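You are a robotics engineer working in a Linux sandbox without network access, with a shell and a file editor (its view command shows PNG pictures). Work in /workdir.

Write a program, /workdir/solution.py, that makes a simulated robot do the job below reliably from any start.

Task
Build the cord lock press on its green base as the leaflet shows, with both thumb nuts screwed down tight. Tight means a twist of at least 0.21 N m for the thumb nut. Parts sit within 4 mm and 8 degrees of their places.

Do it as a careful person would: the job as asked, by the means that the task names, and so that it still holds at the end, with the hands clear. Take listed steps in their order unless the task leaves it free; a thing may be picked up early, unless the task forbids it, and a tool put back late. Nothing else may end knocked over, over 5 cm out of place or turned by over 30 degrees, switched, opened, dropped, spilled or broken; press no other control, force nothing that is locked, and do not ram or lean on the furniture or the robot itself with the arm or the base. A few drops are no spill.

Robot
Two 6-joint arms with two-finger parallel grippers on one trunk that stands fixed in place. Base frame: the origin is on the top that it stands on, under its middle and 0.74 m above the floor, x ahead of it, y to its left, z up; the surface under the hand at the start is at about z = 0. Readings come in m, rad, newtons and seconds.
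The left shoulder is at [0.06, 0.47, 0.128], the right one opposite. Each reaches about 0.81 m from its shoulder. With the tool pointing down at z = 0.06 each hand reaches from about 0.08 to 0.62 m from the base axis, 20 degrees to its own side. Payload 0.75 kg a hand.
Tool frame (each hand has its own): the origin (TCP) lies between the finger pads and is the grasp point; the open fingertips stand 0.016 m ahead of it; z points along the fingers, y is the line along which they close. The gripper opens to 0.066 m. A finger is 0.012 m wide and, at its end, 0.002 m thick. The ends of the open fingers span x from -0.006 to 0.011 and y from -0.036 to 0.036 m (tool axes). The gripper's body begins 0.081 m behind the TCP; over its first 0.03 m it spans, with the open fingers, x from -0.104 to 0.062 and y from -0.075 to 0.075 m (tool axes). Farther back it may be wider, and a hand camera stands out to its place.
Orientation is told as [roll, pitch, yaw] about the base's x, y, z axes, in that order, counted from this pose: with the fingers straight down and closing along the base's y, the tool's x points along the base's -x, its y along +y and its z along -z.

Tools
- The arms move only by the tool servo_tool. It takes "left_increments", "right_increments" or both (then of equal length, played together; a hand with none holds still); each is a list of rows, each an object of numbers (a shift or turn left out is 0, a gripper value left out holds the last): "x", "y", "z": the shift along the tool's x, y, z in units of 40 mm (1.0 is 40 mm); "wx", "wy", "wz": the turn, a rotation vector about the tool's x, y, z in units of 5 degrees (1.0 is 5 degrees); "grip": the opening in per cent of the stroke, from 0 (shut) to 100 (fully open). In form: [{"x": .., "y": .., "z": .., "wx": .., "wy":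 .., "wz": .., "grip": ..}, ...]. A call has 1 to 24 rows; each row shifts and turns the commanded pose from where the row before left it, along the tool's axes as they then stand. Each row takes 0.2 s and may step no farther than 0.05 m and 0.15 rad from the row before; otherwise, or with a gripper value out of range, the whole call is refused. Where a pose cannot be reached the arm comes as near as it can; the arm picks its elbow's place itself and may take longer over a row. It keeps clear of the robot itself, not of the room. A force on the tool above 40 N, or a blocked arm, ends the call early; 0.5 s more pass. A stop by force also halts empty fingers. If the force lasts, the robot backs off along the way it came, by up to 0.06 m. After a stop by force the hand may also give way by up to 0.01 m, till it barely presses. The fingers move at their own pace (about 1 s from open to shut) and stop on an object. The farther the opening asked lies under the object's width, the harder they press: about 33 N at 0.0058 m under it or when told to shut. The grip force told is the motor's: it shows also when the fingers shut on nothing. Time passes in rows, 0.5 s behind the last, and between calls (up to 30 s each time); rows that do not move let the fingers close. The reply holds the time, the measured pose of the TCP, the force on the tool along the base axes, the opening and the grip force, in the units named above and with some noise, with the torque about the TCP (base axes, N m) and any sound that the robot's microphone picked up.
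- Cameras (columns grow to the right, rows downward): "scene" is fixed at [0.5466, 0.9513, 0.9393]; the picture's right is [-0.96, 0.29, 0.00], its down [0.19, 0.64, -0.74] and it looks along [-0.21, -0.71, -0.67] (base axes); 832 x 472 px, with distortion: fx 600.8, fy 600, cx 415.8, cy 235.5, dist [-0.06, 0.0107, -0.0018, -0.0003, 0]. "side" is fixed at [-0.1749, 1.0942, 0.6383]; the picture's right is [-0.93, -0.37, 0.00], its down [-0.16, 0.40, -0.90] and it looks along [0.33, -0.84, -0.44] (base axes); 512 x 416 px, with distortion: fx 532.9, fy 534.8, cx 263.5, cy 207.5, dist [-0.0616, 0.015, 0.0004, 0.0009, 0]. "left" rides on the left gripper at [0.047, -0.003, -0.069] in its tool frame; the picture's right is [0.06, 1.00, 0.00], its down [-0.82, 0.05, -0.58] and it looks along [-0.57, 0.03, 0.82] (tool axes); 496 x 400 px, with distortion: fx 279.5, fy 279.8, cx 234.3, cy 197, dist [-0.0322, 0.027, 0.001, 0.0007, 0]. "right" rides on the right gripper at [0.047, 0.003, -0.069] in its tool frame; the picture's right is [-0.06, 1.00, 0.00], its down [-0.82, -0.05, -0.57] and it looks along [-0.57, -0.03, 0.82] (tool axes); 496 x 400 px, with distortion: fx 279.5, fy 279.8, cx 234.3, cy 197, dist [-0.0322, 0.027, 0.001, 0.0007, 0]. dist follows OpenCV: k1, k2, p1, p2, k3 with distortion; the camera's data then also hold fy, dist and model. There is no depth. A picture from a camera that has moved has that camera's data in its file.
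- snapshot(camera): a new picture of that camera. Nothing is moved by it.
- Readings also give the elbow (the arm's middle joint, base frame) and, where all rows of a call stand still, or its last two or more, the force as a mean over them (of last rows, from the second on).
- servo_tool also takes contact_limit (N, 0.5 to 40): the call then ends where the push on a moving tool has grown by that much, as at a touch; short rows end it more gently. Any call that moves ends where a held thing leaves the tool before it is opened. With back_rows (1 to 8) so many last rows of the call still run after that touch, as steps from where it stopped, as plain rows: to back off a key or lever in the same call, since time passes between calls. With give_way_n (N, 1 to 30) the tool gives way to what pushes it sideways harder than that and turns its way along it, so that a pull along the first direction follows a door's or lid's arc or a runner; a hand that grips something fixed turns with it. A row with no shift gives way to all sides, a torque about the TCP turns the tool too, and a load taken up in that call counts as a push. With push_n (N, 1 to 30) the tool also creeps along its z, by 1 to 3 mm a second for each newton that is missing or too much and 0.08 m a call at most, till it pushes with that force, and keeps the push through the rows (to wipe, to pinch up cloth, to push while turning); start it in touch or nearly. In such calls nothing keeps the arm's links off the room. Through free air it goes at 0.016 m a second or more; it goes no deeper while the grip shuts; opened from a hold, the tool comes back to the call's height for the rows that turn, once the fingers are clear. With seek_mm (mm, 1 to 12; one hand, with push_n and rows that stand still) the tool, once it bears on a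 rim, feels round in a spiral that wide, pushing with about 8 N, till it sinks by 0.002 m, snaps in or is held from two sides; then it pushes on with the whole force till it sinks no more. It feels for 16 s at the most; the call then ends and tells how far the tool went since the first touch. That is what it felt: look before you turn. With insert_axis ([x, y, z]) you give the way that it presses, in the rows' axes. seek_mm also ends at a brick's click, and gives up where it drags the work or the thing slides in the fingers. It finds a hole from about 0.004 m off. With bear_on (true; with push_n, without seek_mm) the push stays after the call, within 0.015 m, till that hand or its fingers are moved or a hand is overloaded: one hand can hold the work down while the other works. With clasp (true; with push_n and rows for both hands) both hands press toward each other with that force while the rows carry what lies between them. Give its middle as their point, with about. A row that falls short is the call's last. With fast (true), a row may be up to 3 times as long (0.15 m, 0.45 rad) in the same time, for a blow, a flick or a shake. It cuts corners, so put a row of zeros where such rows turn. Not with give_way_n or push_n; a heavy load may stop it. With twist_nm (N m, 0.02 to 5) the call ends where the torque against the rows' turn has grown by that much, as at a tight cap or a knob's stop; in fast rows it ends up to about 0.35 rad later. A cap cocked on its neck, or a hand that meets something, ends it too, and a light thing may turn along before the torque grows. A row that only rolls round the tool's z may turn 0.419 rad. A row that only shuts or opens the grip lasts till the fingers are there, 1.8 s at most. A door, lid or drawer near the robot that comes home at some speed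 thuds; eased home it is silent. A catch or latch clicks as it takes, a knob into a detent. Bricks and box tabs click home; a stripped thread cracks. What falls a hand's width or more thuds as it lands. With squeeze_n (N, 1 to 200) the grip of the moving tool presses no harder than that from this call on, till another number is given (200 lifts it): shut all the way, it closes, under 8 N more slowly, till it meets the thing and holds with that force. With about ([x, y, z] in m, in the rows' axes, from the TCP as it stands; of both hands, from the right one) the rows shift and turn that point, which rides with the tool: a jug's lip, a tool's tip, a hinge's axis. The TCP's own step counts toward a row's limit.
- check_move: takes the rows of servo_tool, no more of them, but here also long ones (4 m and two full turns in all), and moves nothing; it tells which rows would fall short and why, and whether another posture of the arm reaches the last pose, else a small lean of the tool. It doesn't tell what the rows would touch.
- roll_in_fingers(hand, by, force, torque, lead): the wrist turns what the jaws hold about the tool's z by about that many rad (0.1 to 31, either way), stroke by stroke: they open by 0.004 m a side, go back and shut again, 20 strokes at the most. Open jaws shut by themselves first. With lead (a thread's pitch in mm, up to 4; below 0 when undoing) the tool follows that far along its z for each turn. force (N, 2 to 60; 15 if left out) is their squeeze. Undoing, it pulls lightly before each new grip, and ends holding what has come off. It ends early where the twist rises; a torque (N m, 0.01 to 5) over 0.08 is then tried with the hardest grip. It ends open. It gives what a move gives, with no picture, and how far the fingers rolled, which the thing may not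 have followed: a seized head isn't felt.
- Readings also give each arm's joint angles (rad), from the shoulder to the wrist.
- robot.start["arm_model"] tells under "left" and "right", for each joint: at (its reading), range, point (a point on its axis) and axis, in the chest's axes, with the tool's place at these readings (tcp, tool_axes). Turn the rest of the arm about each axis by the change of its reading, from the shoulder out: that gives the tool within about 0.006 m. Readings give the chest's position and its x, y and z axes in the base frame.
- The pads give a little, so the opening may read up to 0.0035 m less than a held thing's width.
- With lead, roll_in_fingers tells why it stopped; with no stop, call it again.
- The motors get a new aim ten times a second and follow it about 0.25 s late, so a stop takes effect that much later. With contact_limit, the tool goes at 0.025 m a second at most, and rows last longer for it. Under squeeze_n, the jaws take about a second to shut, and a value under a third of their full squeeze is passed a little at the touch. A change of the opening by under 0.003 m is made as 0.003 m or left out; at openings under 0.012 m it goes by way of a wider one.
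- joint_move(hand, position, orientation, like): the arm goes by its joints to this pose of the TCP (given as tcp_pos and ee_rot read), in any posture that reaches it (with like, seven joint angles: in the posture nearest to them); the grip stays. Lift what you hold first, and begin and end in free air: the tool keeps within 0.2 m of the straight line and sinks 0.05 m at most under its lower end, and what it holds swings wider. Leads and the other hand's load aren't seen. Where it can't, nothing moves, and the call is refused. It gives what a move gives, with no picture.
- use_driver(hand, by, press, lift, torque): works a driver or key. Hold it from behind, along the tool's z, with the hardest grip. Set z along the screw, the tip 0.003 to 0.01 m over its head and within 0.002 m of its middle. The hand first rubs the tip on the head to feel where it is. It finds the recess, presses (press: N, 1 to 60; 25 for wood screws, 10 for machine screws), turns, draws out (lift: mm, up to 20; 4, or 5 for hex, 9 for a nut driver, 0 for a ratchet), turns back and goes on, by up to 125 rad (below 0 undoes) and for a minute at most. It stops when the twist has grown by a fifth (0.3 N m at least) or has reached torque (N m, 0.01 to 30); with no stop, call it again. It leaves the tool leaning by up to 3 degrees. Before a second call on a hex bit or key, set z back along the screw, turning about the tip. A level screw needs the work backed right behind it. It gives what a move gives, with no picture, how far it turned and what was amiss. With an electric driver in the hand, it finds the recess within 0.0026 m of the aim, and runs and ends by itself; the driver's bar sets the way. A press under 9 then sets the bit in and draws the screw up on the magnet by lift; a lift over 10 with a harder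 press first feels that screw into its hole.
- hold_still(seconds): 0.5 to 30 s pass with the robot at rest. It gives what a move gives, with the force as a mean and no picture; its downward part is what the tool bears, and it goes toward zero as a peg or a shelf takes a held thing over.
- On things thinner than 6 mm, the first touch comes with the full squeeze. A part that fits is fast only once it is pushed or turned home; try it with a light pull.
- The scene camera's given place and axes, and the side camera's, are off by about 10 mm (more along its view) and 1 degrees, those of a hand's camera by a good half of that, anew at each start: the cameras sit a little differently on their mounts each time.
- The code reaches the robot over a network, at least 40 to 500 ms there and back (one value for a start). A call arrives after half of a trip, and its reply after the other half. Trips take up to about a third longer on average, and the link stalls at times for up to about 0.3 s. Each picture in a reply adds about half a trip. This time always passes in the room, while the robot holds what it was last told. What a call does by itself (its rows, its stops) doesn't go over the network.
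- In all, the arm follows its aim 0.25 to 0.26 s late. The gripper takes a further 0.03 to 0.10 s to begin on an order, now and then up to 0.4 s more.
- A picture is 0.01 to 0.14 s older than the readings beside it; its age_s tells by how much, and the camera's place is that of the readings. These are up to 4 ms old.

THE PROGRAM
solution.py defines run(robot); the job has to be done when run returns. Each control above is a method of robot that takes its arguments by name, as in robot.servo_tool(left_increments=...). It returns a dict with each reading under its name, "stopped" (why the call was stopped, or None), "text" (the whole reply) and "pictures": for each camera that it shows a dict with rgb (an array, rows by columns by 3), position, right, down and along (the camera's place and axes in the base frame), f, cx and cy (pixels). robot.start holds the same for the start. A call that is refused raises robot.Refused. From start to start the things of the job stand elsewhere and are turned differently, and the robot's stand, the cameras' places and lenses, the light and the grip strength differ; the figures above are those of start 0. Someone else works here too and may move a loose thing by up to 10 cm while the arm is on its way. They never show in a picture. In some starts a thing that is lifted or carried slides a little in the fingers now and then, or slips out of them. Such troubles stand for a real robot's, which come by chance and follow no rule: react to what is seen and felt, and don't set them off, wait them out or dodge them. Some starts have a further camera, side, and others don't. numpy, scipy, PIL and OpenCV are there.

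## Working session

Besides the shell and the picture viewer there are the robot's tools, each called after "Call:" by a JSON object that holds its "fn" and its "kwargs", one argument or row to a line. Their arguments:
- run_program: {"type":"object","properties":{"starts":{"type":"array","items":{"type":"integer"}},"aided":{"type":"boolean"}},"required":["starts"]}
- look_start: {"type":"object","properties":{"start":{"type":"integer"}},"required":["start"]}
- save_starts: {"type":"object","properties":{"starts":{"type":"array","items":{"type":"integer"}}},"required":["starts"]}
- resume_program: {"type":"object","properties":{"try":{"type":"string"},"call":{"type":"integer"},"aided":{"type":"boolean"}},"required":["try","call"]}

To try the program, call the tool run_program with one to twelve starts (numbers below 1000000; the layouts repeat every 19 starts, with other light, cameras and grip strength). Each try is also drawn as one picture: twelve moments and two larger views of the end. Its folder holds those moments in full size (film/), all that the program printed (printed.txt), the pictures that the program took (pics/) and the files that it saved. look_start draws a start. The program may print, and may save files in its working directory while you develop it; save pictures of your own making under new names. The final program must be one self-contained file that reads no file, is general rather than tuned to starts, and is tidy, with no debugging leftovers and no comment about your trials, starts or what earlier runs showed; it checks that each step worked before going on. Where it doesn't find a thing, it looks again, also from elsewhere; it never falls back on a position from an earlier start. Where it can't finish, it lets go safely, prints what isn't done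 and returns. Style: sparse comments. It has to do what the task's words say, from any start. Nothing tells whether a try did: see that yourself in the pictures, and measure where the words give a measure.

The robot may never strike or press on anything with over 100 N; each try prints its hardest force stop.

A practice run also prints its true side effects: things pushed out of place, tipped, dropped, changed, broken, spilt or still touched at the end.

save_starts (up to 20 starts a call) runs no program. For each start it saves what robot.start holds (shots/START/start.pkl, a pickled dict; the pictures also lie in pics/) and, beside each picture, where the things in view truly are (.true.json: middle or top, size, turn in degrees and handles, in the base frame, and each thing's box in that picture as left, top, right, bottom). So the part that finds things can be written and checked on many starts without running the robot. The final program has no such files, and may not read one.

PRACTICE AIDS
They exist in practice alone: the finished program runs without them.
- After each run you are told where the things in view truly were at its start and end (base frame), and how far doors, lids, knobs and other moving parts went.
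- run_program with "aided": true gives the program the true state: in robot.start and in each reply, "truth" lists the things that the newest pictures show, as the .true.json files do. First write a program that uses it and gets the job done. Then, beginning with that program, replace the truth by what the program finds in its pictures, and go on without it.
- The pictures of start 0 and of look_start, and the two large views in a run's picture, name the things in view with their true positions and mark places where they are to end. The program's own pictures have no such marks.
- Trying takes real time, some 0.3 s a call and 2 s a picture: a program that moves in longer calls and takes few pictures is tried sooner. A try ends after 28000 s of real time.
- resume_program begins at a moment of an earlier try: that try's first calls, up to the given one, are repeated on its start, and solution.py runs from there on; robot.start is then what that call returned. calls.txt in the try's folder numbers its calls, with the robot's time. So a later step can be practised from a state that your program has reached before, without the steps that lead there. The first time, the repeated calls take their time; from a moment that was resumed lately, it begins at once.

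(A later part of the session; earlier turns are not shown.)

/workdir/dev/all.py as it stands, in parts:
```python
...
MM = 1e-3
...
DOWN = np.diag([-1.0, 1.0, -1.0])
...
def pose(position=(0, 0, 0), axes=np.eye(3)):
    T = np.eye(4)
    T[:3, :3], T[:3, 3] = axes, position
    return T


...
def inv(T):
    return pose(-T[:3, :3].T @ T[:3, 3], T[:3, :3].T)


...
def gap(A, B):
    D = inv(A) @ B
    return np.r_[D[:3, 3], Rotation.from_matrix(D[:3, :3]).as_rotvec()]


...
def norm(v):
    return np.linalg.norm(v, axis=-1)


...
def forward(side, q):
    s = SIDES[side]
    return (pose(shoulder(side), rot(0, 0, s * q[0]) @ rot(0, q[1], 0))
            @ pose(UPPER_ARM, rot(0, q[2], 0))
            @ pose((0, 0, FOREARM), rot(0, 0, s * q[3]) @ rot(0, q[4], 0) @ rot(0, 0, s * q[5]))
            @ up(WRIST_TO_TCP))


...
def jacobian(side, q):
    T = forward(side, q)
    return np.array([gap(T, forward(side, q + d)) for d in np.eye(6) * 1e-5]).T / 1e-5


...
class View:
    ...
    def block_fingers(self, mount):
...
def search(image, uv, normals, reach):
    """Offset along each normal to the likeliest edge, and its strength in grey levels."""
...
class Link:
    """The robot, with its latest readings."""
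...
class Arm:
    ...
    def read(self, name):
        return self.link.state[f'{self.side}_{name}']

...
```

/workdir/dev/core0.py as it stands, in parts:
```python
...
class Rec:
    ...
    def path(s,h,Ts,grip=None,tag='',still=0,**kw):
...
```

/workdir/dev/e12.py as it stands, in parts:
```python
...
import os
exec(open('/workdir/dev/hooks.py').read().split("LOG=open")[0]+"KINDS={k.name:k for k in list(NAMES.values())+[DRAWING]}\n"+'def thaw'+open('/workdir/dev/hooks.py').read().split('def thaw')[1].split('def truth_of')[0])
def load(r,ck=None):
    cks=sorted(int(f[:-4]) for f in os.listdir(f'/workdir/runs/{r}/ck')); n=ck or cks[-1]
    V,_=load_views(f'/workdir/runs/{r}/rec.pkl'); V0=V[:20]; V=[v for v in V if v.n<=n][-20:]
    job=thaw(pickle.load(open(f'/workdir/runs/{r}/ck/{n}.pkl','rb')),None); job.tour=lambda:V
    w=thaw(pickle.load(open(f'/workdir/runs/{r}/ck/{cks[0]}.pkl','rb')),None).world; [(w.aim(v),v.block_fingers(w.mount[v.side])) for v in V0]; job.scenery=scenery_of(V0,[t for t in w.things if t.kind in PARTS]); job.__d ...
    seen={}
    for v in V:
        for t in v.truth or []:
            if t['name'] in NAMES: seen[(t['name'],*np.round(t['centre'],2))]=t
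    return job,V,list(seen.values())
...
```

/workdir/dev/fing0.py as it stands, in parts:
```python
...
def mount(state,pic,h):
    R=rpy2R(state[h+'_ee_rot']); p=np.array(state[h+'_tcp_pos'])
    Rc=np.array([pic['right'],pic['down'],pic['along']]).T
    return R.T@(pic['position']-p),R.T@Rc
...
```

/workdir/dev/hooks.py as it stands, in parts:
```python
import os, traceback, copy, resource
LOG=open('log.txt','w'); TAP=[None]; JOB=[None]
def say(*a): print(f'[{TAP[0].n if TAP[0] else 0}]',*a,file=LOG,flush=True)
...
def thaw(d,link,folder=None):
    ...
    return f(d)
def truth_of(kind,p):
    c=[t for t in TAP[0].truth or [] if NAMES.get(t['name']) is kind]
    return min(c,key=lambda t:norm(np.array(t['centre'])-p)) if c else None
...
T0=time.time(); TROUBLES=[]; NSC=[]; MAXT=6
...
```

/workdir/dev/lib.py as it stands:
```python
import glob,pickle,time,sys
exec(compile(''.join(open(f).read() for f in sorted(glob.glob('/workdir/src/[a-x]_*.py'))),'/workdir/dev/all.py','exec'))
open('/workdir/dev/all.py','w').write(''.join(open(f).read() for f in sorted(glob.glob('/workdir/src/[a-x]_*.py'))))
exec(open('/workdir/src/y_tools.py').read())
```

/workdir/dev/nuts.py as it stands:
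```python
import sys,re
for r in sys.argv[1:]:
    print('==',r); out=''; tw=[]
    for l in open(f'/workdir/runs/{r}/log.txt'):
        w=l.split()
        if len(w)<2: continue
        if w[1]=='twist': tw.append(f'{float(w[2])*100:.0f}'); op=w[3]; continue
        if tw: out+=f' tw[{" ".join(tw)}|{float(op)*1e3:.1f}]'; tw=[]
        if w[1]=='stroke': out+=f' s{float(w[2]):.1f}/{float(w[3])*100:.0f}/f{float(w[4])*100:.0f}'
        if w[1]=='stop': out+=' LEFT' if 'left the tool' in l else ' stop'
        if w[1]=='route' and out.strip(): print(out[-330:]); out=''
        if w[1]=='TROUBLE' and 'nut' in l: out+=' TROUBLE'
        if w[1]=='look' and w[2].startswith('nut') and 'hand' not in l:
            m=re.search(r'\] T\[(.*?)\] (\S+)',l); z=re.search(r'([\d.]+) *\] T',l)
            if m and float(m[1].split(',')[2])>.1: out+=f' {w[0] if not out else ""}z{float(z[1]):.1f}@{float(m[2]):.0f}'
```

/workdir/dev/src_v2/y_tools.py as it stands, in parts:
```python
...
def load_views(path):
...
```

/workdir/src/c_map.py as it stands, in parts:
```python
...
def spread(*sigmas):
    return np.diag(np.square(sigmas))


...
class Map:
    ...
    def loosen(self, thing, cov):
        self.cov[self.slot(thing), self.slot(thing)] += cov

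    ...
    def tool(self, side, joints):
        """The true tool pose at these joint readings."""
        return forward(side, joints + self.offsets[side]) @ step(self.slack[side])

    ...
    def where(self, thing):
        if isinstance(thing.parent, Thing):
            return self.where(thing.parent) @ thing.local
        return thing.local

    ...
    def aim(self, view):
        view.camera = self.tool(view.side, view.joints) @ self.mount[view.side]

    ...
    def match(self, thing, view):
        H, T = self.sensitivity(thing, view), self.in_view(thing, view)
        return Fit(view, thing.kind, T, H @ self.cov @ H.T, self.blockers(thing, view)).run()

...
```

```bash
cd /workdir/dev && export OMP_NUM_THREADS=1 && cat > e23.py <<'EOF'
from lib import *
for r in ['021_start26','021_start29','021_start30','021_start32']:
    d=pickle.load(open(f'/workdir/runs/{r}/rec.pkl','rb')); o=pickle.load(open(f'/tmp/tr_{r}.pkl','rb'))['right']
    reps=[rep for name,kw,rep in d['log'] if name=='servo_tool' and 'right_increments' in kw]
    Js=[np.kron(np.eye(2),forward('right',x['q'])[:3,:3])@jacobian('right',x['q']) for x in o]
    lag=np.array([x['c']-x['q'] for x in o]); F=np.array([x['F'] for x in o]); M=np.array([rep['right_ft_torque'] for rep in reps])
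    print(r,'F sd',F.std(0),'M sd',M.std(0))
    for nm,P in (('pos',[np.linalg.pinv(J[:3].T) for J in Js]),('full',[np.linalg.inv(J.T)[:3] for J in Js]),('three',[np.c_[np.linalg.inv(J[:3,:3].T),np.zeros((3,3))] for J in Js])):
        A=np.vstack([np.c_[p*l,p] for p,l in zip(P,lag)]); b=-F.ravel(); x=np.linalg.lstsq(A,b,rcond=None)[0]
        print(' ',nm,'k',x[:6],'neutral',-x[6:]/(x[:6]+1e-9)*1e3,'res',(A@x-b).reshape(-1,3).std(0))
EOF
python e23.py
```

```text
021_start26 F sd [3.75 5.29 2.83] M sd [0.08 0.07 0.11]
  pos k [       30.77       100.19       169.71        43.67       175.37 -51802432.46] neutral [     -6.76     -18.26      -7.87       7.69       1.43 -216582.01] res [3.01 4.11 2.79]
  full k [ 28.17  -5.84  18.07  39.99 -71.29   1.56] neutral [   81.48  -361.38    98.11   -94.61   -26.42 -1499.59] res [3.52 4.87 3.14]
  three k [23.18 54.46  4.05 -0.    0.    0.  ] neutral [ -3.86 -19.26 -52.15  -0.    -0.    -0.  ] res [3.56 4.96 2.59]
021_start29 F sd [2.25 4.55 4.99] M sd [0.09 0.07 0.09]
  pos k [     53.89     105.74     208.87      66.06     187.93 -556373.91] neutral [      2.85     -14.21      -3.08      -6.12      -3.56 -223401.29] res [1.37 3.1  3.05]
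  full k [  40.9    30.67    7.04 -235.98  -12.62  -11.69] neutral [ 40.96 -22.96 -16.96   4.51  -0.88 147.12] res [2.08 4.27 4.79]
  three k [35.97 60.52 32.35  0.   -0.    0.  ] neutral [  0.7  -17.54  -2.23  -0.    -0.    -0.  ] res [1.83 4.08 4.02]
021_start30 F sd [3.87 5.07 2.76] M sd [0.08 0.06 0.11]
  pos k [    32.37     90.87    213.12     43.48    149.79 253250.87] neutral [     -1.97     -16.93      -5.76       4.56      -2.69 -393303.41] res [2.68 3.47 2.52]
  full k [  21.05   43.24   45.31   36.24 -102.33    4.11] neutral [ 11.7    1.31   9.61 -13.01  -8.6  -63.27] res [2.63 3.43 2.64]
  three k [23.35 62.63 60.92  0.    0.    0.  ] neutral [ -1.54 -17.86  -8.28  -0.    -0.    -0.  ] res [2.88 3.9  2.56]
021_start32 F sd [2.79 4.17 2.71] M sd [0.07 0.06 0.11]
  pos k [       48.63        79.65       156.41        54.69       150.   -17176496.18] neutral [     -8.04     -18.01      -4.61      13.44      -4.19 -202793.74] res [2.09 2.98 2.42]
  full k [ 23.25  18.81  15.24  40.62 -95.67   1.6 ] neutral [-32.83 -22.9  -16.89  16.99   2.27 465.53] res [2.33 3.46 3.13]
  three k [25.81 45.79 39.69 -0.    0.    0.  ] neutral [ -2.12 -15.81 -12.29  -0.    -0.    -0.  ] res [2.35 3.51 2.46]
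```

```bash
cd /workdir/dev && export OMP_NUM_THREADS=1 && python e22.py 021_start27 021_start28 021_start31 021_start33 020_start19 020_start20 020_start22 020_start24 020_start25 >/dev/null && cat > e24.py <<'EOF'
from lib import *
def feats(s,q):
    T=forward(s,q); J=np.kron(np.eye(2),T[:3,:3])@jacobian(s,q)
    e=np.sin(q[1]+.196); f=np.sin(q[1]+q[2])
    zt=T[:3,2]; xt=T[:3,0]
    dz=np.cross(J[3:].T,zt)[:,2]; dx=np.cross(J[3:].T,xt)[:,2]
    return e,f,dz,dx
for f in sorted(glob.glob('/tmp/tr_*.pkl')):
    for s,o in pickle.load(open(f,'rb')).items():
        if len(o)<300: continue
        o=[x for x in o if x['rows']<=5 and abs(x['F'][2])<9]
        Fe=[feats(s,x['q']) for x in o]; out=[]
        for i in range(6):
            sel=[k for k,x in enumerate(o) if 4e-3<abs(x['q'][i]-x['q0'][i])<.1 and np.sign(x['q'][i]-x['q0'][i])==np.sign(x['c'][i]-x['c0'][i])]
            A=np.array([[np.sign(o[k]['q'][i]-o[k]['q0'][i])]+([1] if i not in(1,2) else [Fe[k][1]])+([Fe[k][0]] if i==1 else [Fe[k][3][i]] if i in(3,4) else []) for k in sel]); b=np.array([o[k]['c'][i]-o[k]['q'][i] for k in sel])*1e3
            w=np.ones(len(b))
            for _ in range(5): x=np.linalg.lstsq(A*w[:,None],b*w,rcond=None)[0]; w=1/np.sqrt(1+((A@x-b)/3)**2)
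            out.append(np.array2string(x,precision=0,separator='',formatter={'float':lambda v:'%4.0f'%v})+'%.1f'%(1.48*np.median(abs(A@x-b))))
        print(f[8:-4],s[0],*out)
EOF
python e24.py; cat /tmp/a.txt | cut -c1-170
```

```text
020_start19 l [   6  -1]2.9 [  12 -14 -31]5.6 [   9  -4]7.0 [   1   2  -3]3.4 [   2   1  -0]5.8 [   6  -2]6.2
020_start19 r [   4   3]2.6 [  15  -1 -34]7.4 [   6   0]9.6 [   2   1  -4]5.8 [   1  -3  -2]6.2 [  11   9]12.8
020_start20 l [   7   0]2.5 [  12 -24 -25]5.8 [   8   2]10.7 [   2  -1   1]6.1 [   2  -2  -1]6.9 [   5  -7]8.4
020_start20 r [   6  -1]2.3 [  12  -8 -24]5.0 [   9 -15]6.8 [   1   2  -2]2.7 [   2   7  -1]4.5 [   4  -3]4.5
020_start22 r [   4  -2]2.7 [  11 -13 -14]4.4 [   7 -14]6.9 [   1   0  -3]4.0 [   1   1  -3]4.9 [   4  -1]5.0
020_start24 l [   4  -2]1.6 [  12 -14 -14]3.0 [   8  -7]3.8 [   1   0  -4]3.9 [   2  -1  -4]4.4 [   5  -3]5.8
020_start24 r [   4  -0]3.2 [  13 -14 -20]5.0 [   8  -2]11.3 [   2  -0  -3]3.7 [   1  -3   1]5.3 [   6   7]7.9
020_start25 l [   6  -7]7.2 [  12 -16 -12]4.0 [   8  -2]5.9 [   1   3  -3]4.2 [   1  -4  -4]5.6 [   4  -7]7.4
020_start25 r [   5  -0]3.5 [  12  -8 -14]4.7 [   8 -20]8.5 [   1  -1  -3]3.0 [   1   2  -2]5.9 [   5   5]4.7
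021_start26 r [   5  -3]3.7 [  10 -20  -7]4.5 [  10  -8]6.6 [   2   3  -0]3.0 [   2   1  -2]5.5 [  10   7]11.8
021_start27 l [   5   1]1.4 [  13 -11 -17]3.5 [   9  -5]6.6 [   1   2  -4]3.7 [   1  -4  -4]5.9 [   5  -1]5.3
021_start27 r [   4   3]1.7 [  13 -15 -12]6.2 [   9 -17]8.1 [   1  -0   0]2.7 [   1   4  -3]5.6 [   7   7]8.8
021_start28 l [   6   4]3.1 [  14 -14 -10]4.6 [   7   0]7.9 [   2   3  -3]5.0 [   2 -10  -0]5.8 [   6 -10]11.0
021_start28 r [   5   5]4.5 [  11 -42 -12]7.0 [   9   6]8.3 [   1   3   1]4.2 [   1   2  -1]6.1 [   4   9]7.6
021_start29 l [   5   0]3.2 [  14 -12  -8]3.7 [   8  -8]7.6 [   1   5  -1]3.7 [   1  -3  -4]5.4 [   8  -9]8.2
021_start29 r [   7   0]3.6 [  10 -16 -14]4.4 [   8  -2]5.6 [   1  -4  -3]3.1 [   3  -7  -2]5.0 [   5   6]6.2
021_start30 r [   3   1]2.0 [  12 -15 -13]4.0 [   9  -7]5.8 [   1   3  -2]3.7 [   1  -2  -3]4.7 [   6   3]7.0
021_start31 r [   3   1]1.8 [  12 -18  -4]8.3 [   7 -12]6.1 [   2   0  -2]3.1 [   1   3   0]5.2 [   5   1]3.3
021_start32 r [   5  -1]3.0 [  11 -14 -15]3.9 [   8 -11]5.6 [   1   1  -2]3.5 [   2   1  -3]4.3 [  11   8]10.0
021_start33 r [   4   5]2.4 [  10 -21  -7]5.8 [   7 -19]6.9 [   1  -6  -2]4.3 [   2   5  -2]6.4 [   6  12]7.8
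016_start0 q=[0.87 0.85] n=17 err mean [-1.07  0.43] rms 0.9 rate 0.92 min 0.65 clutter 1496 [] 1 [[0.93, 0.88]] 72s
```

```bash
cd /workdir/dev && export OMP_NUM_THREADS=1 && cat > e25.py <<'EOF'
import re,glob,numpy as np,sys,collections
np.set_printoptions(precision=2,suppress=True,linewidth=190)
for f in sorted(glob.glob(f'/workdir/runs/{sys.argv[1]}_*/log.txt')):
    L=open(f).read().split('\n'); rows=collections.defaultdict(list)
    for a,b in zip(L,L[1:]):
        m=re.search(r'trim n=(\d+) \[(.*)\]',a)
        if m:
            v=[int(m[1])]+[float(x) for x in m[2].split()]
            k='insert' if '  at ' in b else 'grip' if 'gripped' in b else 'nut' if 'stroke' in b or 'twist' in b or 'stop' in b else 'other'
            rows[k].append(v)
    print(f[14:25],*[f"{k}: n {np.mean(np.array(v)[:,0]):.1f} side {np.percentile(np.array(v)[:,1],[50,90,100])} up {np.abs(np.array(v)[:,2]).max():.1f} |" for k,v in sorted(rows.items()) if k!='other'])
EOF
python e25.py 021; python - <<'EOF'
import pickle,numpy as np
np.set_printoptions(precision=1,suppress=True,linewidth=190)
o=pickle.load(open('/tmp/tr_021_start29.pkl','rb'))['right']
k=[i for i,x in enumerate(o) if abs(x['q'][0]-1.382)<.008 and abs(x['q'][2]-1.69)<.01]
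for i in k[:14]: x=o[i]; print('dc',(x['c']-x['c0'])*1e3,'dq',(x['q']-x['q0'])*1e3,'lag',(x['c']-x['q'])*1e3)
o=pickle.load(open('/tmp/tr_021_start30.pkl','rb'))['right']
k=[i for i,x in enumerate(o) if abs(x['q'][0]-.952)<.008 and abs(x['q'][1]-.65)<.008]
print()
for i in k[-22:]: x=o[i]; print(x['rows'],'dc',(x['c']-x['c0'])*1e3,'dq',(x['q']-x['q0'])*1e3,'lag',(x['c']-x['q'])*1e3)
EOF
```

```text
021_start26 grip: n 2.4 side [0.62 0.79 1.61] up 2.3 | insert: n 5.4 side [0.52 1.46 2.14] up 4.4 | nut: n 2.3 side [0.65 1.4  1.79] up 4.0 |
021_start27 grip: n 2.2 side [0.58 1.05 1.91] up 1.4 | insert: n 4.8 side [0.45 2.2  2.58] up 5.1 | nut: n 2.4 side [0.82 1.47 1.58] up 3.4 |
021_start28 grip: n 2.2 side [0.63 1.03 1.66] up 4.5 | insert: n 4.1 side [0.66 1.04 2.61] up 3.5 | nut: n 1.9 side [0.79 1.33 2.51] up 2.8 |
021_start29 grip: n 0.8 side [0.68 0.77 0.78] up 2.2 | insert: n 4.9 side [0.81 1.43 1.87] up 2.4 | nut: n 2.1 side [0.63 1.72 1.87] up 5.2 |
021_start30 grip: n 2.4 side [0.62 1.18 1.88] up 2.3 | insert: n 3.6 side [0.45 1.58 1.93] up 5.5 | nut: n 2.2 side [0.97 1.58 2.04] up 4.1 |
021_start31 grip: n 2.7 side [0.65 2.08 2.56] up 3.6 | insert: n 4.1 side [0.48 1.23 1.27] up 2.7 | nut: n 2.5 side [0.69 1.39 1.45] up 2.9 |
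021_start32 grip: n 1.9 side [0.58 2.   3.07] up 4.1 | insert: n 2.6 side [0.43 0.76 0.9 ] up 1.9 | nut: n 2.0 side [0.79 1.27 1.48] up 3.4 |
021_start33 grip: n 1.5 side [0.67 0.85 1.15] up 2.0 | insert: n 3.6 side [0.41 2.18 2.82] up 4.5 | nut: n 2.3 side [0.77 0.95 2.03] up 3.2 |
dc [ -0.2  18.1  44.2  -4.1 -41.5  11.9] dq [  1.5   7.1  57.1  -0.2 -54.    4.1] lag [-2.4 -6.5  0.9 -9.6 -3.6  9.4]
dc [ -2.3   4.2 -27.1  -1.6  18.1  -9.4] dq [ -3.1  10.7 -14.2  -1.6  16.9  -1.9] lag [ -1.6 -13.  -12.   -9.6  -2.3   1.9]
dc [  9.1 -21.8  22.2  -0.1 -15.4   9.7] dq [-1.7 -2.2  3.9 -1.8 -9.  -1.8] lag [  9.2 -32.6   6.3  -7.8  -8.8  13.3]
dc [ 3.8 -0.   0.   6.7  8.7  3.1] dq [ 6.7 -1.3  3.5  0.  -0.8  7. ] lag [  6.4 -31.4   2.9  -1.2   0.7   9.5]
dc [ -9.9   0.   -0.1   2.7  -7.3 -11.4] dq [ 0.1 -0.1 -0.   6.9  0.9 -1.1] lag [ -3.6 -31.2   2.8  -5.4  -7.6  -0.9]
dc [-2.9  0.  -0.  -8.4 -2.3 -2.1] dq [-1.9 -0.1 -0.1 -2.2  0.  -2.1] lag [ -4.5 -31.    2.9 -11.6  -9.9  -0.9]
dc [-0.  -0.   0.  -4.1 -2.   9.3] dq [-0.2 -1.2  2.  -7.8 -8.1  0.2] lag [ -4.3 -29.9   0.9  -7.9  -3.8   8.2]
dc [ 0.  -0.   0.   8.2  9.3 -0.2] dq [-1.2 -0.3 -0.4  5.2 11.7 -0.2] lag [ -3.1 -29.5   1.3  -4.9  -6.3   8.2]
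dc [ -0.   -0.    0.    1.3 -14.1  -0. ] dq [-0.1  0.1  0.2  1.4 -3.6 -0.1] lag [ -3.  -29.6   1.1  -4.9 -16.8   8.3]
dc [ 0.   0.  -0.   0.  -4.9 -0. ] dq [ -0.    0.   -0.1  -1.5 -13.9   3. ] lag [ -3.  -29.6   1.2  -3.5  -7.7   5.3]
dc [ -0.1  27.4  17.    1.6 -14.6 -12.1] dq [  0.2   9.7   1.8   2.8 -10.4  -3.1] lag [ -3.3 -11.9  16.4  -4.6 -11.9  -3.8]
dc [-0.1  0.3 16.  -5.4 -4.3  0.1] dq [-0.2 -4.9  7.1  0.2 -8.8  0.3] lag [ -3.1  -6.7  25.3 -10.3  -7.4  -3.9]

1 dc [ -0.1 -24.1   6.1 -10.   -2.6  13.2] dq [  0.   -0.1  -0.  -12.8   2.    3.3] lag [ -1.6 -42.2  -2.1   6.7  -4.9  15.3]
1 dc [-0.  -6.   6.3 10.7 -4.6  2. ] dq [ -0.1  -7.6   4.6  10.7 -10.3   4.1] lag [ -1.5 -40.6  -0.4   6.6   0.7  13.3]
1 dc [  0.    0.   -0.   -7.8  13.1 -10.2] dq [ 0.2 -3.   3.8 -8.8 12.5 -0.4] lag [ -1.7 -37.7  -4.1   7.6   1.4   3.5]
1 dc [  0.1  22.4   0.2   8.4 -14.8  -1.6] dq [ -0.2   0.1   0.1   5.  -14.   -1.6] lag [ -1.5 -15.4  -4.   11.1   0.5   3.5]
1 dc [ 0. -0.  0. -0.  0.  0.] dq [-1.3 -0.5  1.6  3.9  3.  -0.2] lag [ -0.2 -14.9  -5.6   7.1  -2.5   3.7]
16 dc [  -0.    -0.     0.    -0.    -0.  4796.6] dq [  -0.2    5.5   -5.2   -3.9    3.9 4782.3] lag [ -0.  -20.4  -0.4  11.1  -6.4  18. ]
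1 dc [0. 0. 0. 0. 0. 0.] dq [ 0.1 -0.   0.   5.8 -8.9  3.6] lag [ -0.1 -20.4  -0.4   5.3   2.6  14.4]
13 dc [    0.     0.     0.     0.     0. -4800.] dq [   -0.2     0.7     3.3     0.1     1.9 -4780.8] lag [  0.1 -21.1  -3.7   5.2   0.7  -4.8]
1 dc [ 0.  -0.  -0.  -7.7 10.4 -5.8] dq [  1.2   1.    0.1  -8.9   2.1 -17.1] lag [ -1.1 -22.1  -3.8   6.3   9.    6.4]
1 dc [ 0.   0.  -0.   6.1  2.3 20.3] dq [ 0.1 -0.3  3.7  4.8  3.  12.1] lag [ -1.2 -21.7  -7.5   7.6   8.4  14.7]
1 dc [  0.    0.   -0.   -7.1 -10.2  -0. ] dq [ 0.  -0.8  2.1 -2.  -5.2  2. ] lag [ -1.3 -20.9  -9.6   2.4   3.4  12.7]
1 dc [ -0.    0.1 -22.   -1.2  10.6  -9.6] dq [  0.3   0.3 -19.6  -2.6  14.3  -0.3] lag [ -1.6 -21.1 -12.    3.8  -0.4   3.4]
1 dc [-0. -0.  0.  0. -0.  0.] dq [ 0.2  0.   0.  -2.2 -6.8 -0. ] lag [ -1.8 -21.1 -12.    6.1   6.3   3.4]
24 dc [   0.     0.    -0.     0.     0.  2397.5] dq [  -0.3    2.4   -3.6    3.8   20.2 2384.4] lag [ -1.5 -23.5  -8.4   2.2 -13.9  16.5]
24 dc [  -0.    -0.     0.     0.    -0.  2397.5] dq [   3.8    1.8    0.    -0.2  -15.5 2389.1] lag [ -5.2 -25.3  -8.4   2.4   1.6  25. ]
1 dc [ 0.  0. -0.  0.  0.  0.] dq [  0.3   0.    6.9  -2.  -10.2  12.4] lag [ -5.5 -25.3 -15.3   4.4  11.8  12.6]
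13 dc [   -0.    -0.     0.     0.    -0. -4800.] dq [   -0.2    -1.3    -3.5    -0.2     8.2 -4787.8] lag [ -5.3 -24.  -11.9   4.6   3.6   0.4]
2 dc [-10.2  -0.2  33.2   8.4 -13.8  -0.1] dq [ -6.9   1.5  33.6   3.5 -22.2  -9.9] lag [ -8.6 -25.7 -12.3   9.5  12.1  10.2]
2 dc [ 10.6 -22.1 -33.4  -0.1  20.6  18. ] dq [ -0.4  -5.1 -26.9   3.8  29.1   8.4] lag [  2.4 -42.7 -18.8   5.6   3.6  19.8]
1 dc [  4.2  -0.1  26.3  -7.  -20.9   1.5] dq [  3.5   0.2   2.1  -3.7 -16.9   1.8] lag [  3.  -43.    5.5   2.3  -0.4  19.5]
1 dc [ 0.  -0.   8.1  6.3  8.1  0. ] dq [ 3.6 -0.1 11.  -0.2  2.   3.9] lag [ -0.6 -42.9   2.6   8.8   5.6  15.6]
1 dc [-0. -0.  0. -0.  0. -0.] dq [-0.2 -1.9  2.8  4.   4.6  0. ] lag [ -0.4 -41.   -0.1   4.8   1.   15.6]
```

```bash
cd /workdir/dev && cat > e26.py <<'EOF'
import re,glob,numpy as np,sys,collections
np.set_printoptions(precision=0,suppress=True,linewidth=190)
R=collections.defaultdict(list)
for f in sorted(glob.glob(f'/workdir/runs/02[01]_*/log.txt')+glob.glob(f'/workdir/runs/017_*/log.txt')):
    kind=None; cur=None
    for a in open(f):
        m=re.search(r'\] pick \w+ (\w+)',a)
        if m: kind=m[1]; cur=None
        if '] place' in a: cur=[]; R[kind].append((f[14:25],a.split()[0],cur))
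        if 'SEATED' in a or 'TROUBLE' in a or 'stroke' in a: cur=None
        m=re.search(r'at \[(.*?)\] F \[(.*?)\] lag \[(.*?)\]',a)
        if m and cur is not None: cur.append([float(m[1].split()[2]),float(m[2].split(',')[2])])
for k,v in R.items():
    v=[x for x in v if x[2]]; mx=np.array([max(c[1] for c in x[2]) for x in v]); first=np.array([x[2][0][1] for x in v])
    print(k,len(v),'max Fz pct',np.percentile(mx,[50,75,90,97,100]),'first',np.percentile(first,[50,75,90,97,100]))
    for x,m in zip(v,mx):
        if m>12: print('    ',x[0],x[1],' '.join('%.0f/%.0f'%tuple(c) for c in x[2]))
EOF
python e26.py; cat /tmp/a.txt | cut -c1-150; awk -F'[][]' '$2>=85 && $2<=101' ../runs/021_start32/log.txt | cut -c1-150;  awk -F'[][]' '$2>=180 && $2<=196' ../runs/021_start29/log.txt | cut -c1-150
```

```text
nest 60 max Fz pct [ 4.  8. 13. 19. 21.] first [ 2.  3.  3.  7. 18.]
     017_start10 [82] 1/5 0/11 0/13
     017_start15 [57] -3/18 -3/9
     020_start22 [214] -1/2 2/17 2/16
     020_start23 [1019] 3/14 6/21 1/4 6/17 2/6 -2/20 -2/18
     021_start29 [55] 1/2 1/11 0/17
     021_start32 [61] -0/2 2/18 2/20
     021_start33 [86] 1/2 -1/15 -1/17
collar 39 max Fz pct [4. 4. 6. 7. 8.] first [2. 3. 4. 4. 4.]
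spring 38 max Fz pct [3. 4. 5. 7. 8.] first [2. 3. 3. 3. 6.]
plate 20 max Fz pct [ 3.  5.  8. 15. 21.] first [1. 1. 1. 1. 2.]
     020_start22 [494] -2/1 2/0 0/4 3/11 8/21
punch 55 max Fz pct [ 3.  3.  4. 14. 24.] first [ 2.  3.  3.  7. 19.]
     021_start29 [579] 2/19 2/22 -6/17 -6/3
     021_start29 [624] 1/5 1/6 3/24 -3/20
bar 17 max Fz pct [ 3.  5.  7. 16. 22.] first [2. 2. 2. 2. 2.]
     021_start29 [656] -1/2 1/3 2/13 3/22
nut 34 max Fz pct [ 5.  8.  9. 12. 19.] first [2. 2. 3. 4. 7.]
     021_start29 [782] 1/0 2/13 1/19
016_start0 q=[0.87 0.85] n=17 err mean [-1.07  0.43] rms 0.9 rate 0.92 min 0.65 clutter 1496 [] 1 [[0.93, 0.88]] 72s
016_start1 q=[0.89 0.89] n=17 err mean [-2.1   2.63] rms 2.4 rate 0.93 min 0.81 clutter 1349 [] 1 [[0.9, 0.9]] 68s
[85] look nest=True [ 343.95 -125.28   15.28] T[0.348, -0.123, 0.028] -60.0 0 base=True [ 343.79 -125.51    0.12] -88.0 T[0.347, -0.124, 0.067] -87.0 
[85] SEATED nest [ 0.28  0.03  1.15 -2.65 10.12 -0.  ]
[85] CHECKPOINT t=158 real=450 mem=220
[85] pick right nest [0.35 0.1 ] 0 20 0.0258
[85] route right 3 0.0
[87] look nest=True [353.32  97.49  -0.13] T[0.355, 0.099, 0.013] -150.0 0 missing: []
[89]   trim n=0 [1.05 0.05 7.32]
[92] look nest=True [353.27  97.21  -0.09] T[0.355, 0.099, 0.013] -150.0 0 missing: []
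[97]   trim n=4 [ 2.   -4.11  8.04]
[98] gripped 0.0241 21.2
[101] look nest=True hand [ 4.38 -0.33 26.94] axis [-18.1    0.46 -54.36] missing: []
[101] place 0.036 0.0413 0.5236 0
[101] TROUBLE the nest sits badly in the fingers
[180] look missing: []
[180] route right 1 0.0
[182] look missing: []
[182] route right 1 0.0
[185] look missing: ['nut']
[185] FOUND punch 0.93 0.0 [ 300.09 -169.33   18.98] rest 0 [-0. -0.  1.] ([0.303, -0.177, 0.019], -11.0, 0)
[185] survey 17 clutter 1543
[185] CHECKPOINT t=315 real=863 mem=248
[185] pick right nest [0.16 0.13] 0 20 0.0258
[185] route right 1 0.0
[187] look nest=True [165.12 130.63   0.17] T[0.171, 0.124, 0.013] -166.0 0 missing: []
[189]   trim n=0 [0.6  2.23 2.48]
[192] look nest=True [165.46 130.61   0.18] T[0.171, 0.124, 0.013] -166.0 0 missing: []
[192]   trim n=0 [ 0.2  -1.18  6.13]
[193] gripped 0.0242 32.9
[196] look nest=True hand [ 4.53 -0.31 27.35] axis [-19.35   0.5  -53.93] missing: []
[196] place 0.036 0.0436 0.5236 0
[196] TROUBLE the nest sits badly in the fingers
```

```bash
cd /workdir/dev && export OMP_NUM_THREADS=1 && pkill -f e16.py; grep -h 'review' ../runs/0{17,20,21}_*/log.txt | grep -v empty | awk '{print $3,$4}' | sort | awk '{a[$1]=a[$1]" "substr($2,1,4)} END{for(k in a) print k,a[k]}'; cat > ck.py <<'EOF'
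from lib import *
exec(open('/workdir/dev/hooks.py').read().split('def truth_of')[0].replace("open('log.txt','w')","None"))
def job_at(r,n):
    d=pickle.load(open(f'/workdir/runs/{r}/rec.pkl','rb')); st=[x[2] for x in d['log'][:n] if 'clock' in x[2]][-1]
    class R: start=st
    return thaw(pickle.load(open(f'/workdir/runs/{r}/ck/{n}.pkl','rb')),Link(R),f'/workdir/runs/{r}/ck')
EOF
cat > e27.py <<'EOF'
from ck import *
import re,collections
R=collections.defaultdict(list)
for r in sorted(glob.glob('/workdir/runs/02[01]_*')):
    r=r.split('/')[-1]
    if r=='020_start23': continue
    V,_=load_views(f'/workdir/runs/{r}/rec.pkl'); V={v.n:v for v in V}
    class R0: start={}
    for line in open(f'/workdir/runs/{r}/log.txt'):
        m=re.match(r'\[(\d+)\] SEATED (\w+)',line)
        if not m or not os.path.exists(f'/workdir/runs/{r}/ck/{m[1]}.pkl'): continue
        job=thaw(pickle.load(open(f'/workdir/runs/{r}/ck/{m[1]}.pkl','rb')),None); w=job.world; v=V[int(m[1])]; v.block_fingers(w.mount[v.side]); w.aim(v)
        P=w.tool(v.side,v.joints)[:2,3]; th=min((s.part for s in job.seats if s.part and s.kind.name==m[2]),key=lambda t:norm(w.where(t)[:2,3]-P))
        w.loosen(th,spread(0,0,1.5*MM,.01,.01,0)); mt=w.match(th,v)
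        R[m[2]].append((mt.edge_score,mt.colour_score,mt.length,r[4:]+':'+m[1]) if mt else (9,9,0,r))
for k,v in R.items():
    print(k,len(v),'edge low',[('%.2f/%.2f'%x[:2],x[3]) for x in sorted(v)[:4]],'\n   col low',[('%.2f/%.2f'%x[:2],x[3]) for x in sorted(v,key=lambda x:x[1])[:4]],'hidden',sum(x[0]==9 for x in v))
EOF
python e27.py
```

```text
nut  0.11 0.78 0.81 0.85 0.87 0.87 0.87 0.89 0.89 0.89 0.89 0.89 0.90 0.91 0.93
punch  0.63 0.75 0.77 0.92 0.95 0.96
nest  0.66 0.70 0.72 0.73 0.73 0.76 0.80 0.82 0.82 0.82 0.83 0.83 0.86 0.86 0.87 0.88 0.89 0.89 0.90 0.90 0.90 0.91 0.91 0.91 0.91 0.91 0.91 0.91 0.93 0.94
spring  0.98 1.0
collar  0.84 0.85 0.88 0.90
nest 39 edge low [('0.48/1.00', 'start28:797'), ('0.74/1.00', 'start26:84'), ('0.76/1.00', 'start20:230'), ('0.79/1.00', 'start22:238')] 
   col low [('0.87/1.00', 'start19:233'), ('0.90/1.00', 'start19:262'), ('0.83/1.00', 'start19:321'), ('0.76/1.00', 'start20:230')] hidden 0
collar 26 edge low [('0.79/0.54', 'start29:374'), ('0.88/0.60', 'start22:342'), ('0.89/0.50', 'start32:281'), ('0.89/0.36', 'start26:259')] 
   col low [('0.89/0.36', 'start26:259'), ('0.89/0.50', 'start32:281'), ('0.91/0.52', 'start22:385'), ('0.79/0.54', 'start29:374')] hidden 17
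spring 26 edge low [('1.00/0.95', 'start26:347'), ('1.00/0.98', 'start22:480'), ('1.00/0.78', 'start20:587'), ('1.00/0.99', 'start33:287')] 
   col low [('1.00/0.78', 'start20:587'), ('1.00/0.83', 'start19:488'), ('1.00/0.92', 'start24:509'), ('1.00/0.95', 'start26:347')] hidden 0
plate 13 edge low [('0.76/1.00', 'start20:630'), ('0.81/1.00', 'start24:558'), ('0.81/1.00', 'start32:436'), ('0.81/1.00', 'start29:531')] 
   col low [('0.82/1.00', 'start19:534'), ('0.76/1.00', 'start20:630'), ('0.85/1.00', 'start22:621'), ('0.81/1.00', 'start24:558')] hidden 0
punch 37 edge low [('0.58/0.31', 'start29:609'), ('0.71/0.99', 'start28:1082'), ('0.77/0.92', 'start33:406'), ('0.80/0.95', 'start20:690')] 
   col low [('0.58/0.31', 'start29:609'), ('1.00/0.49', 'start25:723'), ('0.82/0.66', 'start29:645'), ('0.97/0.86', 'start26:461')] hidden 1
bar 13 edge low [('0.54/0.97', 'start29:681'), ('0.80/1.00', 'start20:770'), ('0.98/1.00', 'start24:770'), ('0.98/0.89', 'start27:513')] 
   col low [('0.99/0.84', 'start30:513'), ('0.98/0.89', 'start27:513'), ('1.00/0.95', 'start31:527'), ('0.99/0.96', 'start33:549')] hidden 0
```

```bash
cd /workdir/dev && export OMP_NUM_THREADS=1 && cat > e28.py <<'EOF'
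from lib import *
for r in sorted(glob.glob('/workdir/runs/02[01]_*')):
    d=pickle.load(open(r+'/rec.pkl','rb')); log=d['log']; prev=None; lastsnap=0
    for n,(name,kw,rep) in enumerate(log,1):
        if name=='snapshot': lastsnap=n; continue
        s='left' if 'left_increments' in kw else 'right'; rows=kw[s+'_increments']
        T=pose(rep[s+'_tcp_pos'],Rotation.from_euler('xyz',rep[s+'_ee_rot']).as_matrix()@DOWN); w=rep[s+'_width']
        if 'grip' in rows[0] and rows[0]['grip']==0: T0=T; w0=w; n0=n
        if prev and prev>.0245 and w<.0243 and abs(w0-.0266)<.0015 and .135<T[2,3]<.16 and abs(rows[0]['wz'])>.1 and n>n0:
            print(r[-11:],n,'rolled %.2f'%gap(T0,T)[5],'tool moved (tool axes)',T[:3,:3].T@(T[:3,3]-T0[:3,3])*1e3,w0,w,rep[s+'_finger_force'])
        prev=w
EOF
python e28.py; python nuts.py 021_start26 021_start31 021_start32 021_start33 021_start30 2>&1 | cut -c1-230 | tail -60
```

```text
020_start19 1024 rolled 2.35 tool moved (tool axes) [ 3.06 19.22 -0.33] 0.0269 0.0 15.4
020_start19 1115 rolled -1.62 tool moved (tool axes) [ 8.26 -1.66  1.03] 0.0266 0.0241 26.1
020_start19 1183 rolled 0.85 tool moved (tool axes) [10.15 -0.39  0.55] 0.0266 0.0234 25.4
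020_start20 1031 rolled 1.01 tool moved (tool axes) [ 8.21 -0.02  0.07] 0.0269 0.0236 22.7
020_start20 1103 rolled 2.51 tool moved (tool axes) [ 8.14 14.35 -1.53] 0.0269 0.0 13.7
020_start24 978 rolled 0.96 tool moved (tool axes) [ 9.45  0.06 -1.23] 0.0267 0.0227 28.3
020_start25 1121 rolled 1.49 tool moved (tool axes) [ 3.17 -0.83 -0.58] 0.027 0.0 17.1
021_start32 953 rolled 0.76 tool moved (tool axes) [9.91 0.18 0.82] 0.0269 0.0226 21.3
== 021_start26
 [586]z129.5@29 s4.8/8/f6 z128.2@118 s4.8/10/f3 z127.5@-158 s4.8/6/f3 z126.2@-71 s4.8/9/f7 z125.4@17 s4.8/12/f6 z124.0@101 s4.8/8/f6 z123.4@-167
 [678]z128.9@-12 s4.8/12/f6 z127.8@73 s4.8/11/f5 z127.3@167 s4.8/11/f7 z125.7@-109 s4.8/8/f5 z125.0@-17 s4.8/13/f8 z124.7@68 s4.8/6/f6 z123.4@157
 [735]z123.3@-166 z122.9@-166 s4.8/9/f4 z122.0@-80 stop s3.1/-15/f3 z121.3@119 tw[48|26.4]
 [770]z123.3@157 z123.1@157 s4.8/32/f8 z122.2@-116 tw[24 30 30 26 24 25 15 14 17 29 27 28 30 29 34 31|26.0] z122.3@-142 tw[16 24 33 29 28 27 30 30 33 32 30 36 32 34 31 30|25.7] z122.0@-176 tw[15 23 27 34 32 32 31 37 32 36 34 38 37
 [856]z121.6@119 z121.4@119 tw[41 39 43|26.8]
 [877]z121.9@150 z121.8@150 tw[14 20 32 33 38 40 42 39 41 46|25.7]
== 021_start31
 [564]z129.0@-175 s4.8/12/f6 z128.1@-82 s4.8/10/f3 z127.3@3 s4.8/13/f5 z126.2@98 s4.8/12/f8 z124.5@-178 s4.8/10/f6 z123.5@-91 s4.8/14/f10 z122.1@-7
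== 021_start32
 [591]z128.9@177 s4.8/11/f7 z127.8@-96 s4.8/17/f9 z126.6@-11 s4.8/7/f2 z125.6@83 s4.8/12/f4 z124.7@169 s4.8/14/f5 z123.8@-97 s4.8/10/f8 z122.6@-12
 [666]z128.8@58 s4.8/10/f5 z127.9@144 s4.8/11/f3 z127.3@-119 s4.8/11/f4 z126.2@-35 s4.8/11/f6 z125.0@62 s4.8/9/f4 z124.8@169 s4.8/10/f2 z123.6@-107 s4.8/10/f7 z122.6@-10 TROUBLE
 [769]z123.1@-10 z123.3@-10 s4.8/6/f6 z122.0@64 stop s2.2/-17/f7 z121.3@-39 tw[7 10 7 15 22 23 27 27 15 34 11 20|24.7] z121.0@-42 tw[14 7 9 8 15 23 23 24 22 20 37 14|24.7] z121.2@-43 tw[25 17 14 11 7 7 17 32 41 41 44|26.0]
 [857]z123.5@-8 z122.8@-8 s4.8/34/f9 z122.0@89 tw[20 17 13 6 1 16 24 33 32 35 35 36 31 32 37 37|26.0] z121.8@64 tw[13 20 28 32 34 32 24 27 9 36 40 38 35 35 42 44|26.2]
 [925]z121.0@-50 z121.1@-50 tw[23 22 23 16 10 8 6 15 21 20 31 30 28 19 2|22.6] TROUBLE
 [1002]z121.8@-50 z121.6@-50 stop s0.5/-13/f10 z121.5@-50 tw[34 26 6 38 19 24 20 20 21|24.8]
 [1035]z122.2@45 z121.9@45 tw[21 25 17 19 16 11 7 7 15 27 39 42|26.0]
 [1062]z121.7@-50 z121.2@-50 tw[34 29 34 29 24 18 23 27 21 52|24.8]
 [1087]z122.0@41 z121.8@41 tw[30 25 29 22 22 21 9 14 8 6 23 32 45|26.2]
== 021_start33
 [577]z129.1@49 s4.8/2/f8 z127.9@133 s4.8/9/f5 z127.0@-141 s4.8/10/f7 z126.1@-54 s4.8/11/f6 z125.1@33 s4.8/10/f6 z124.1@124 s4.8/11/f10 z123.1@-150
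 [659]z129.0@-7 s4.8/9/f5 z128.1@79 s4.8/9/f5 z127.3@171 s4.8/7/f10 z126.0@-103 s4.8/10/f8 z125.5@-15 s4.8/10/f2 z124.1@70 s4.8/13/f7 z123.0@157
 [716]z123.1@157 z123.0@157 s4.8/10/f6 z122.6@-114 s4.8/11/f9 z121.4@-27 stop s3.3/-13/f4 z120.5@151 tw[3 20 25 39 55|25.9]
 [762]z123.2@-148 z122.6@-148 s4.8/27/f5 z121.8@-52 tw[32 32 29 31 34 34 36 35 35 33 25 26 18 15 19 25|25.9] z122.1@-75 tw[5 23 31 34 36 36 38 37 40 40 40 41 44|25.9]
 [822]z120.5@150 z120.6@150 tw[21 15 18 31 45|25.9]
 [846]z122.2@-100 z121.8@-100 tw[38 42|25.9]
== 021_start30
 [543]z129.2@-99 s4.8/10/f7 z128.2@-16 s4.8/11/f5 z127.3@69 s4.8/11/f3 z126.1@158 s4.8/12/f7 z125.1@-116 s4.8/5/f6 z123.7@-27 s4.8/14/f2 z122.7@58
 [621]z129.5@-46 s4.8/11/f7 z128.4@40 s4.8/15/f5 z127.7@134 s4.8/7/f10 z126.2@-140 s4.8/13/f10 z124.9@-53 s4.8/11/f7 z124.1@33 s4.8/14/f11 z123.2@120 TROUBLE
 [726]z123.4@62 z123.3@62 s4.8/8/f5 z122.2@149 stop s3.8/-14/f7 z121.3@-27 tw[53|25.8]
 [758]z124.7@122 z123.7@122 s4.8/28/f7 z122.6@-150 tw[26 30 31 25 27 26 28 28 32 32 33 35 33 33 31 33|26.9] z122.6@166 tw[33 32 35 36 38 37 37 35 36 38 40 36 42 39 41 39|26.2]
 [825]z121.5@-27 z121.6@-27 tw[51|26.4]
 [842]z122.6@123 z122.2@123 tw[35 36 40 39 41|25.8]
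```

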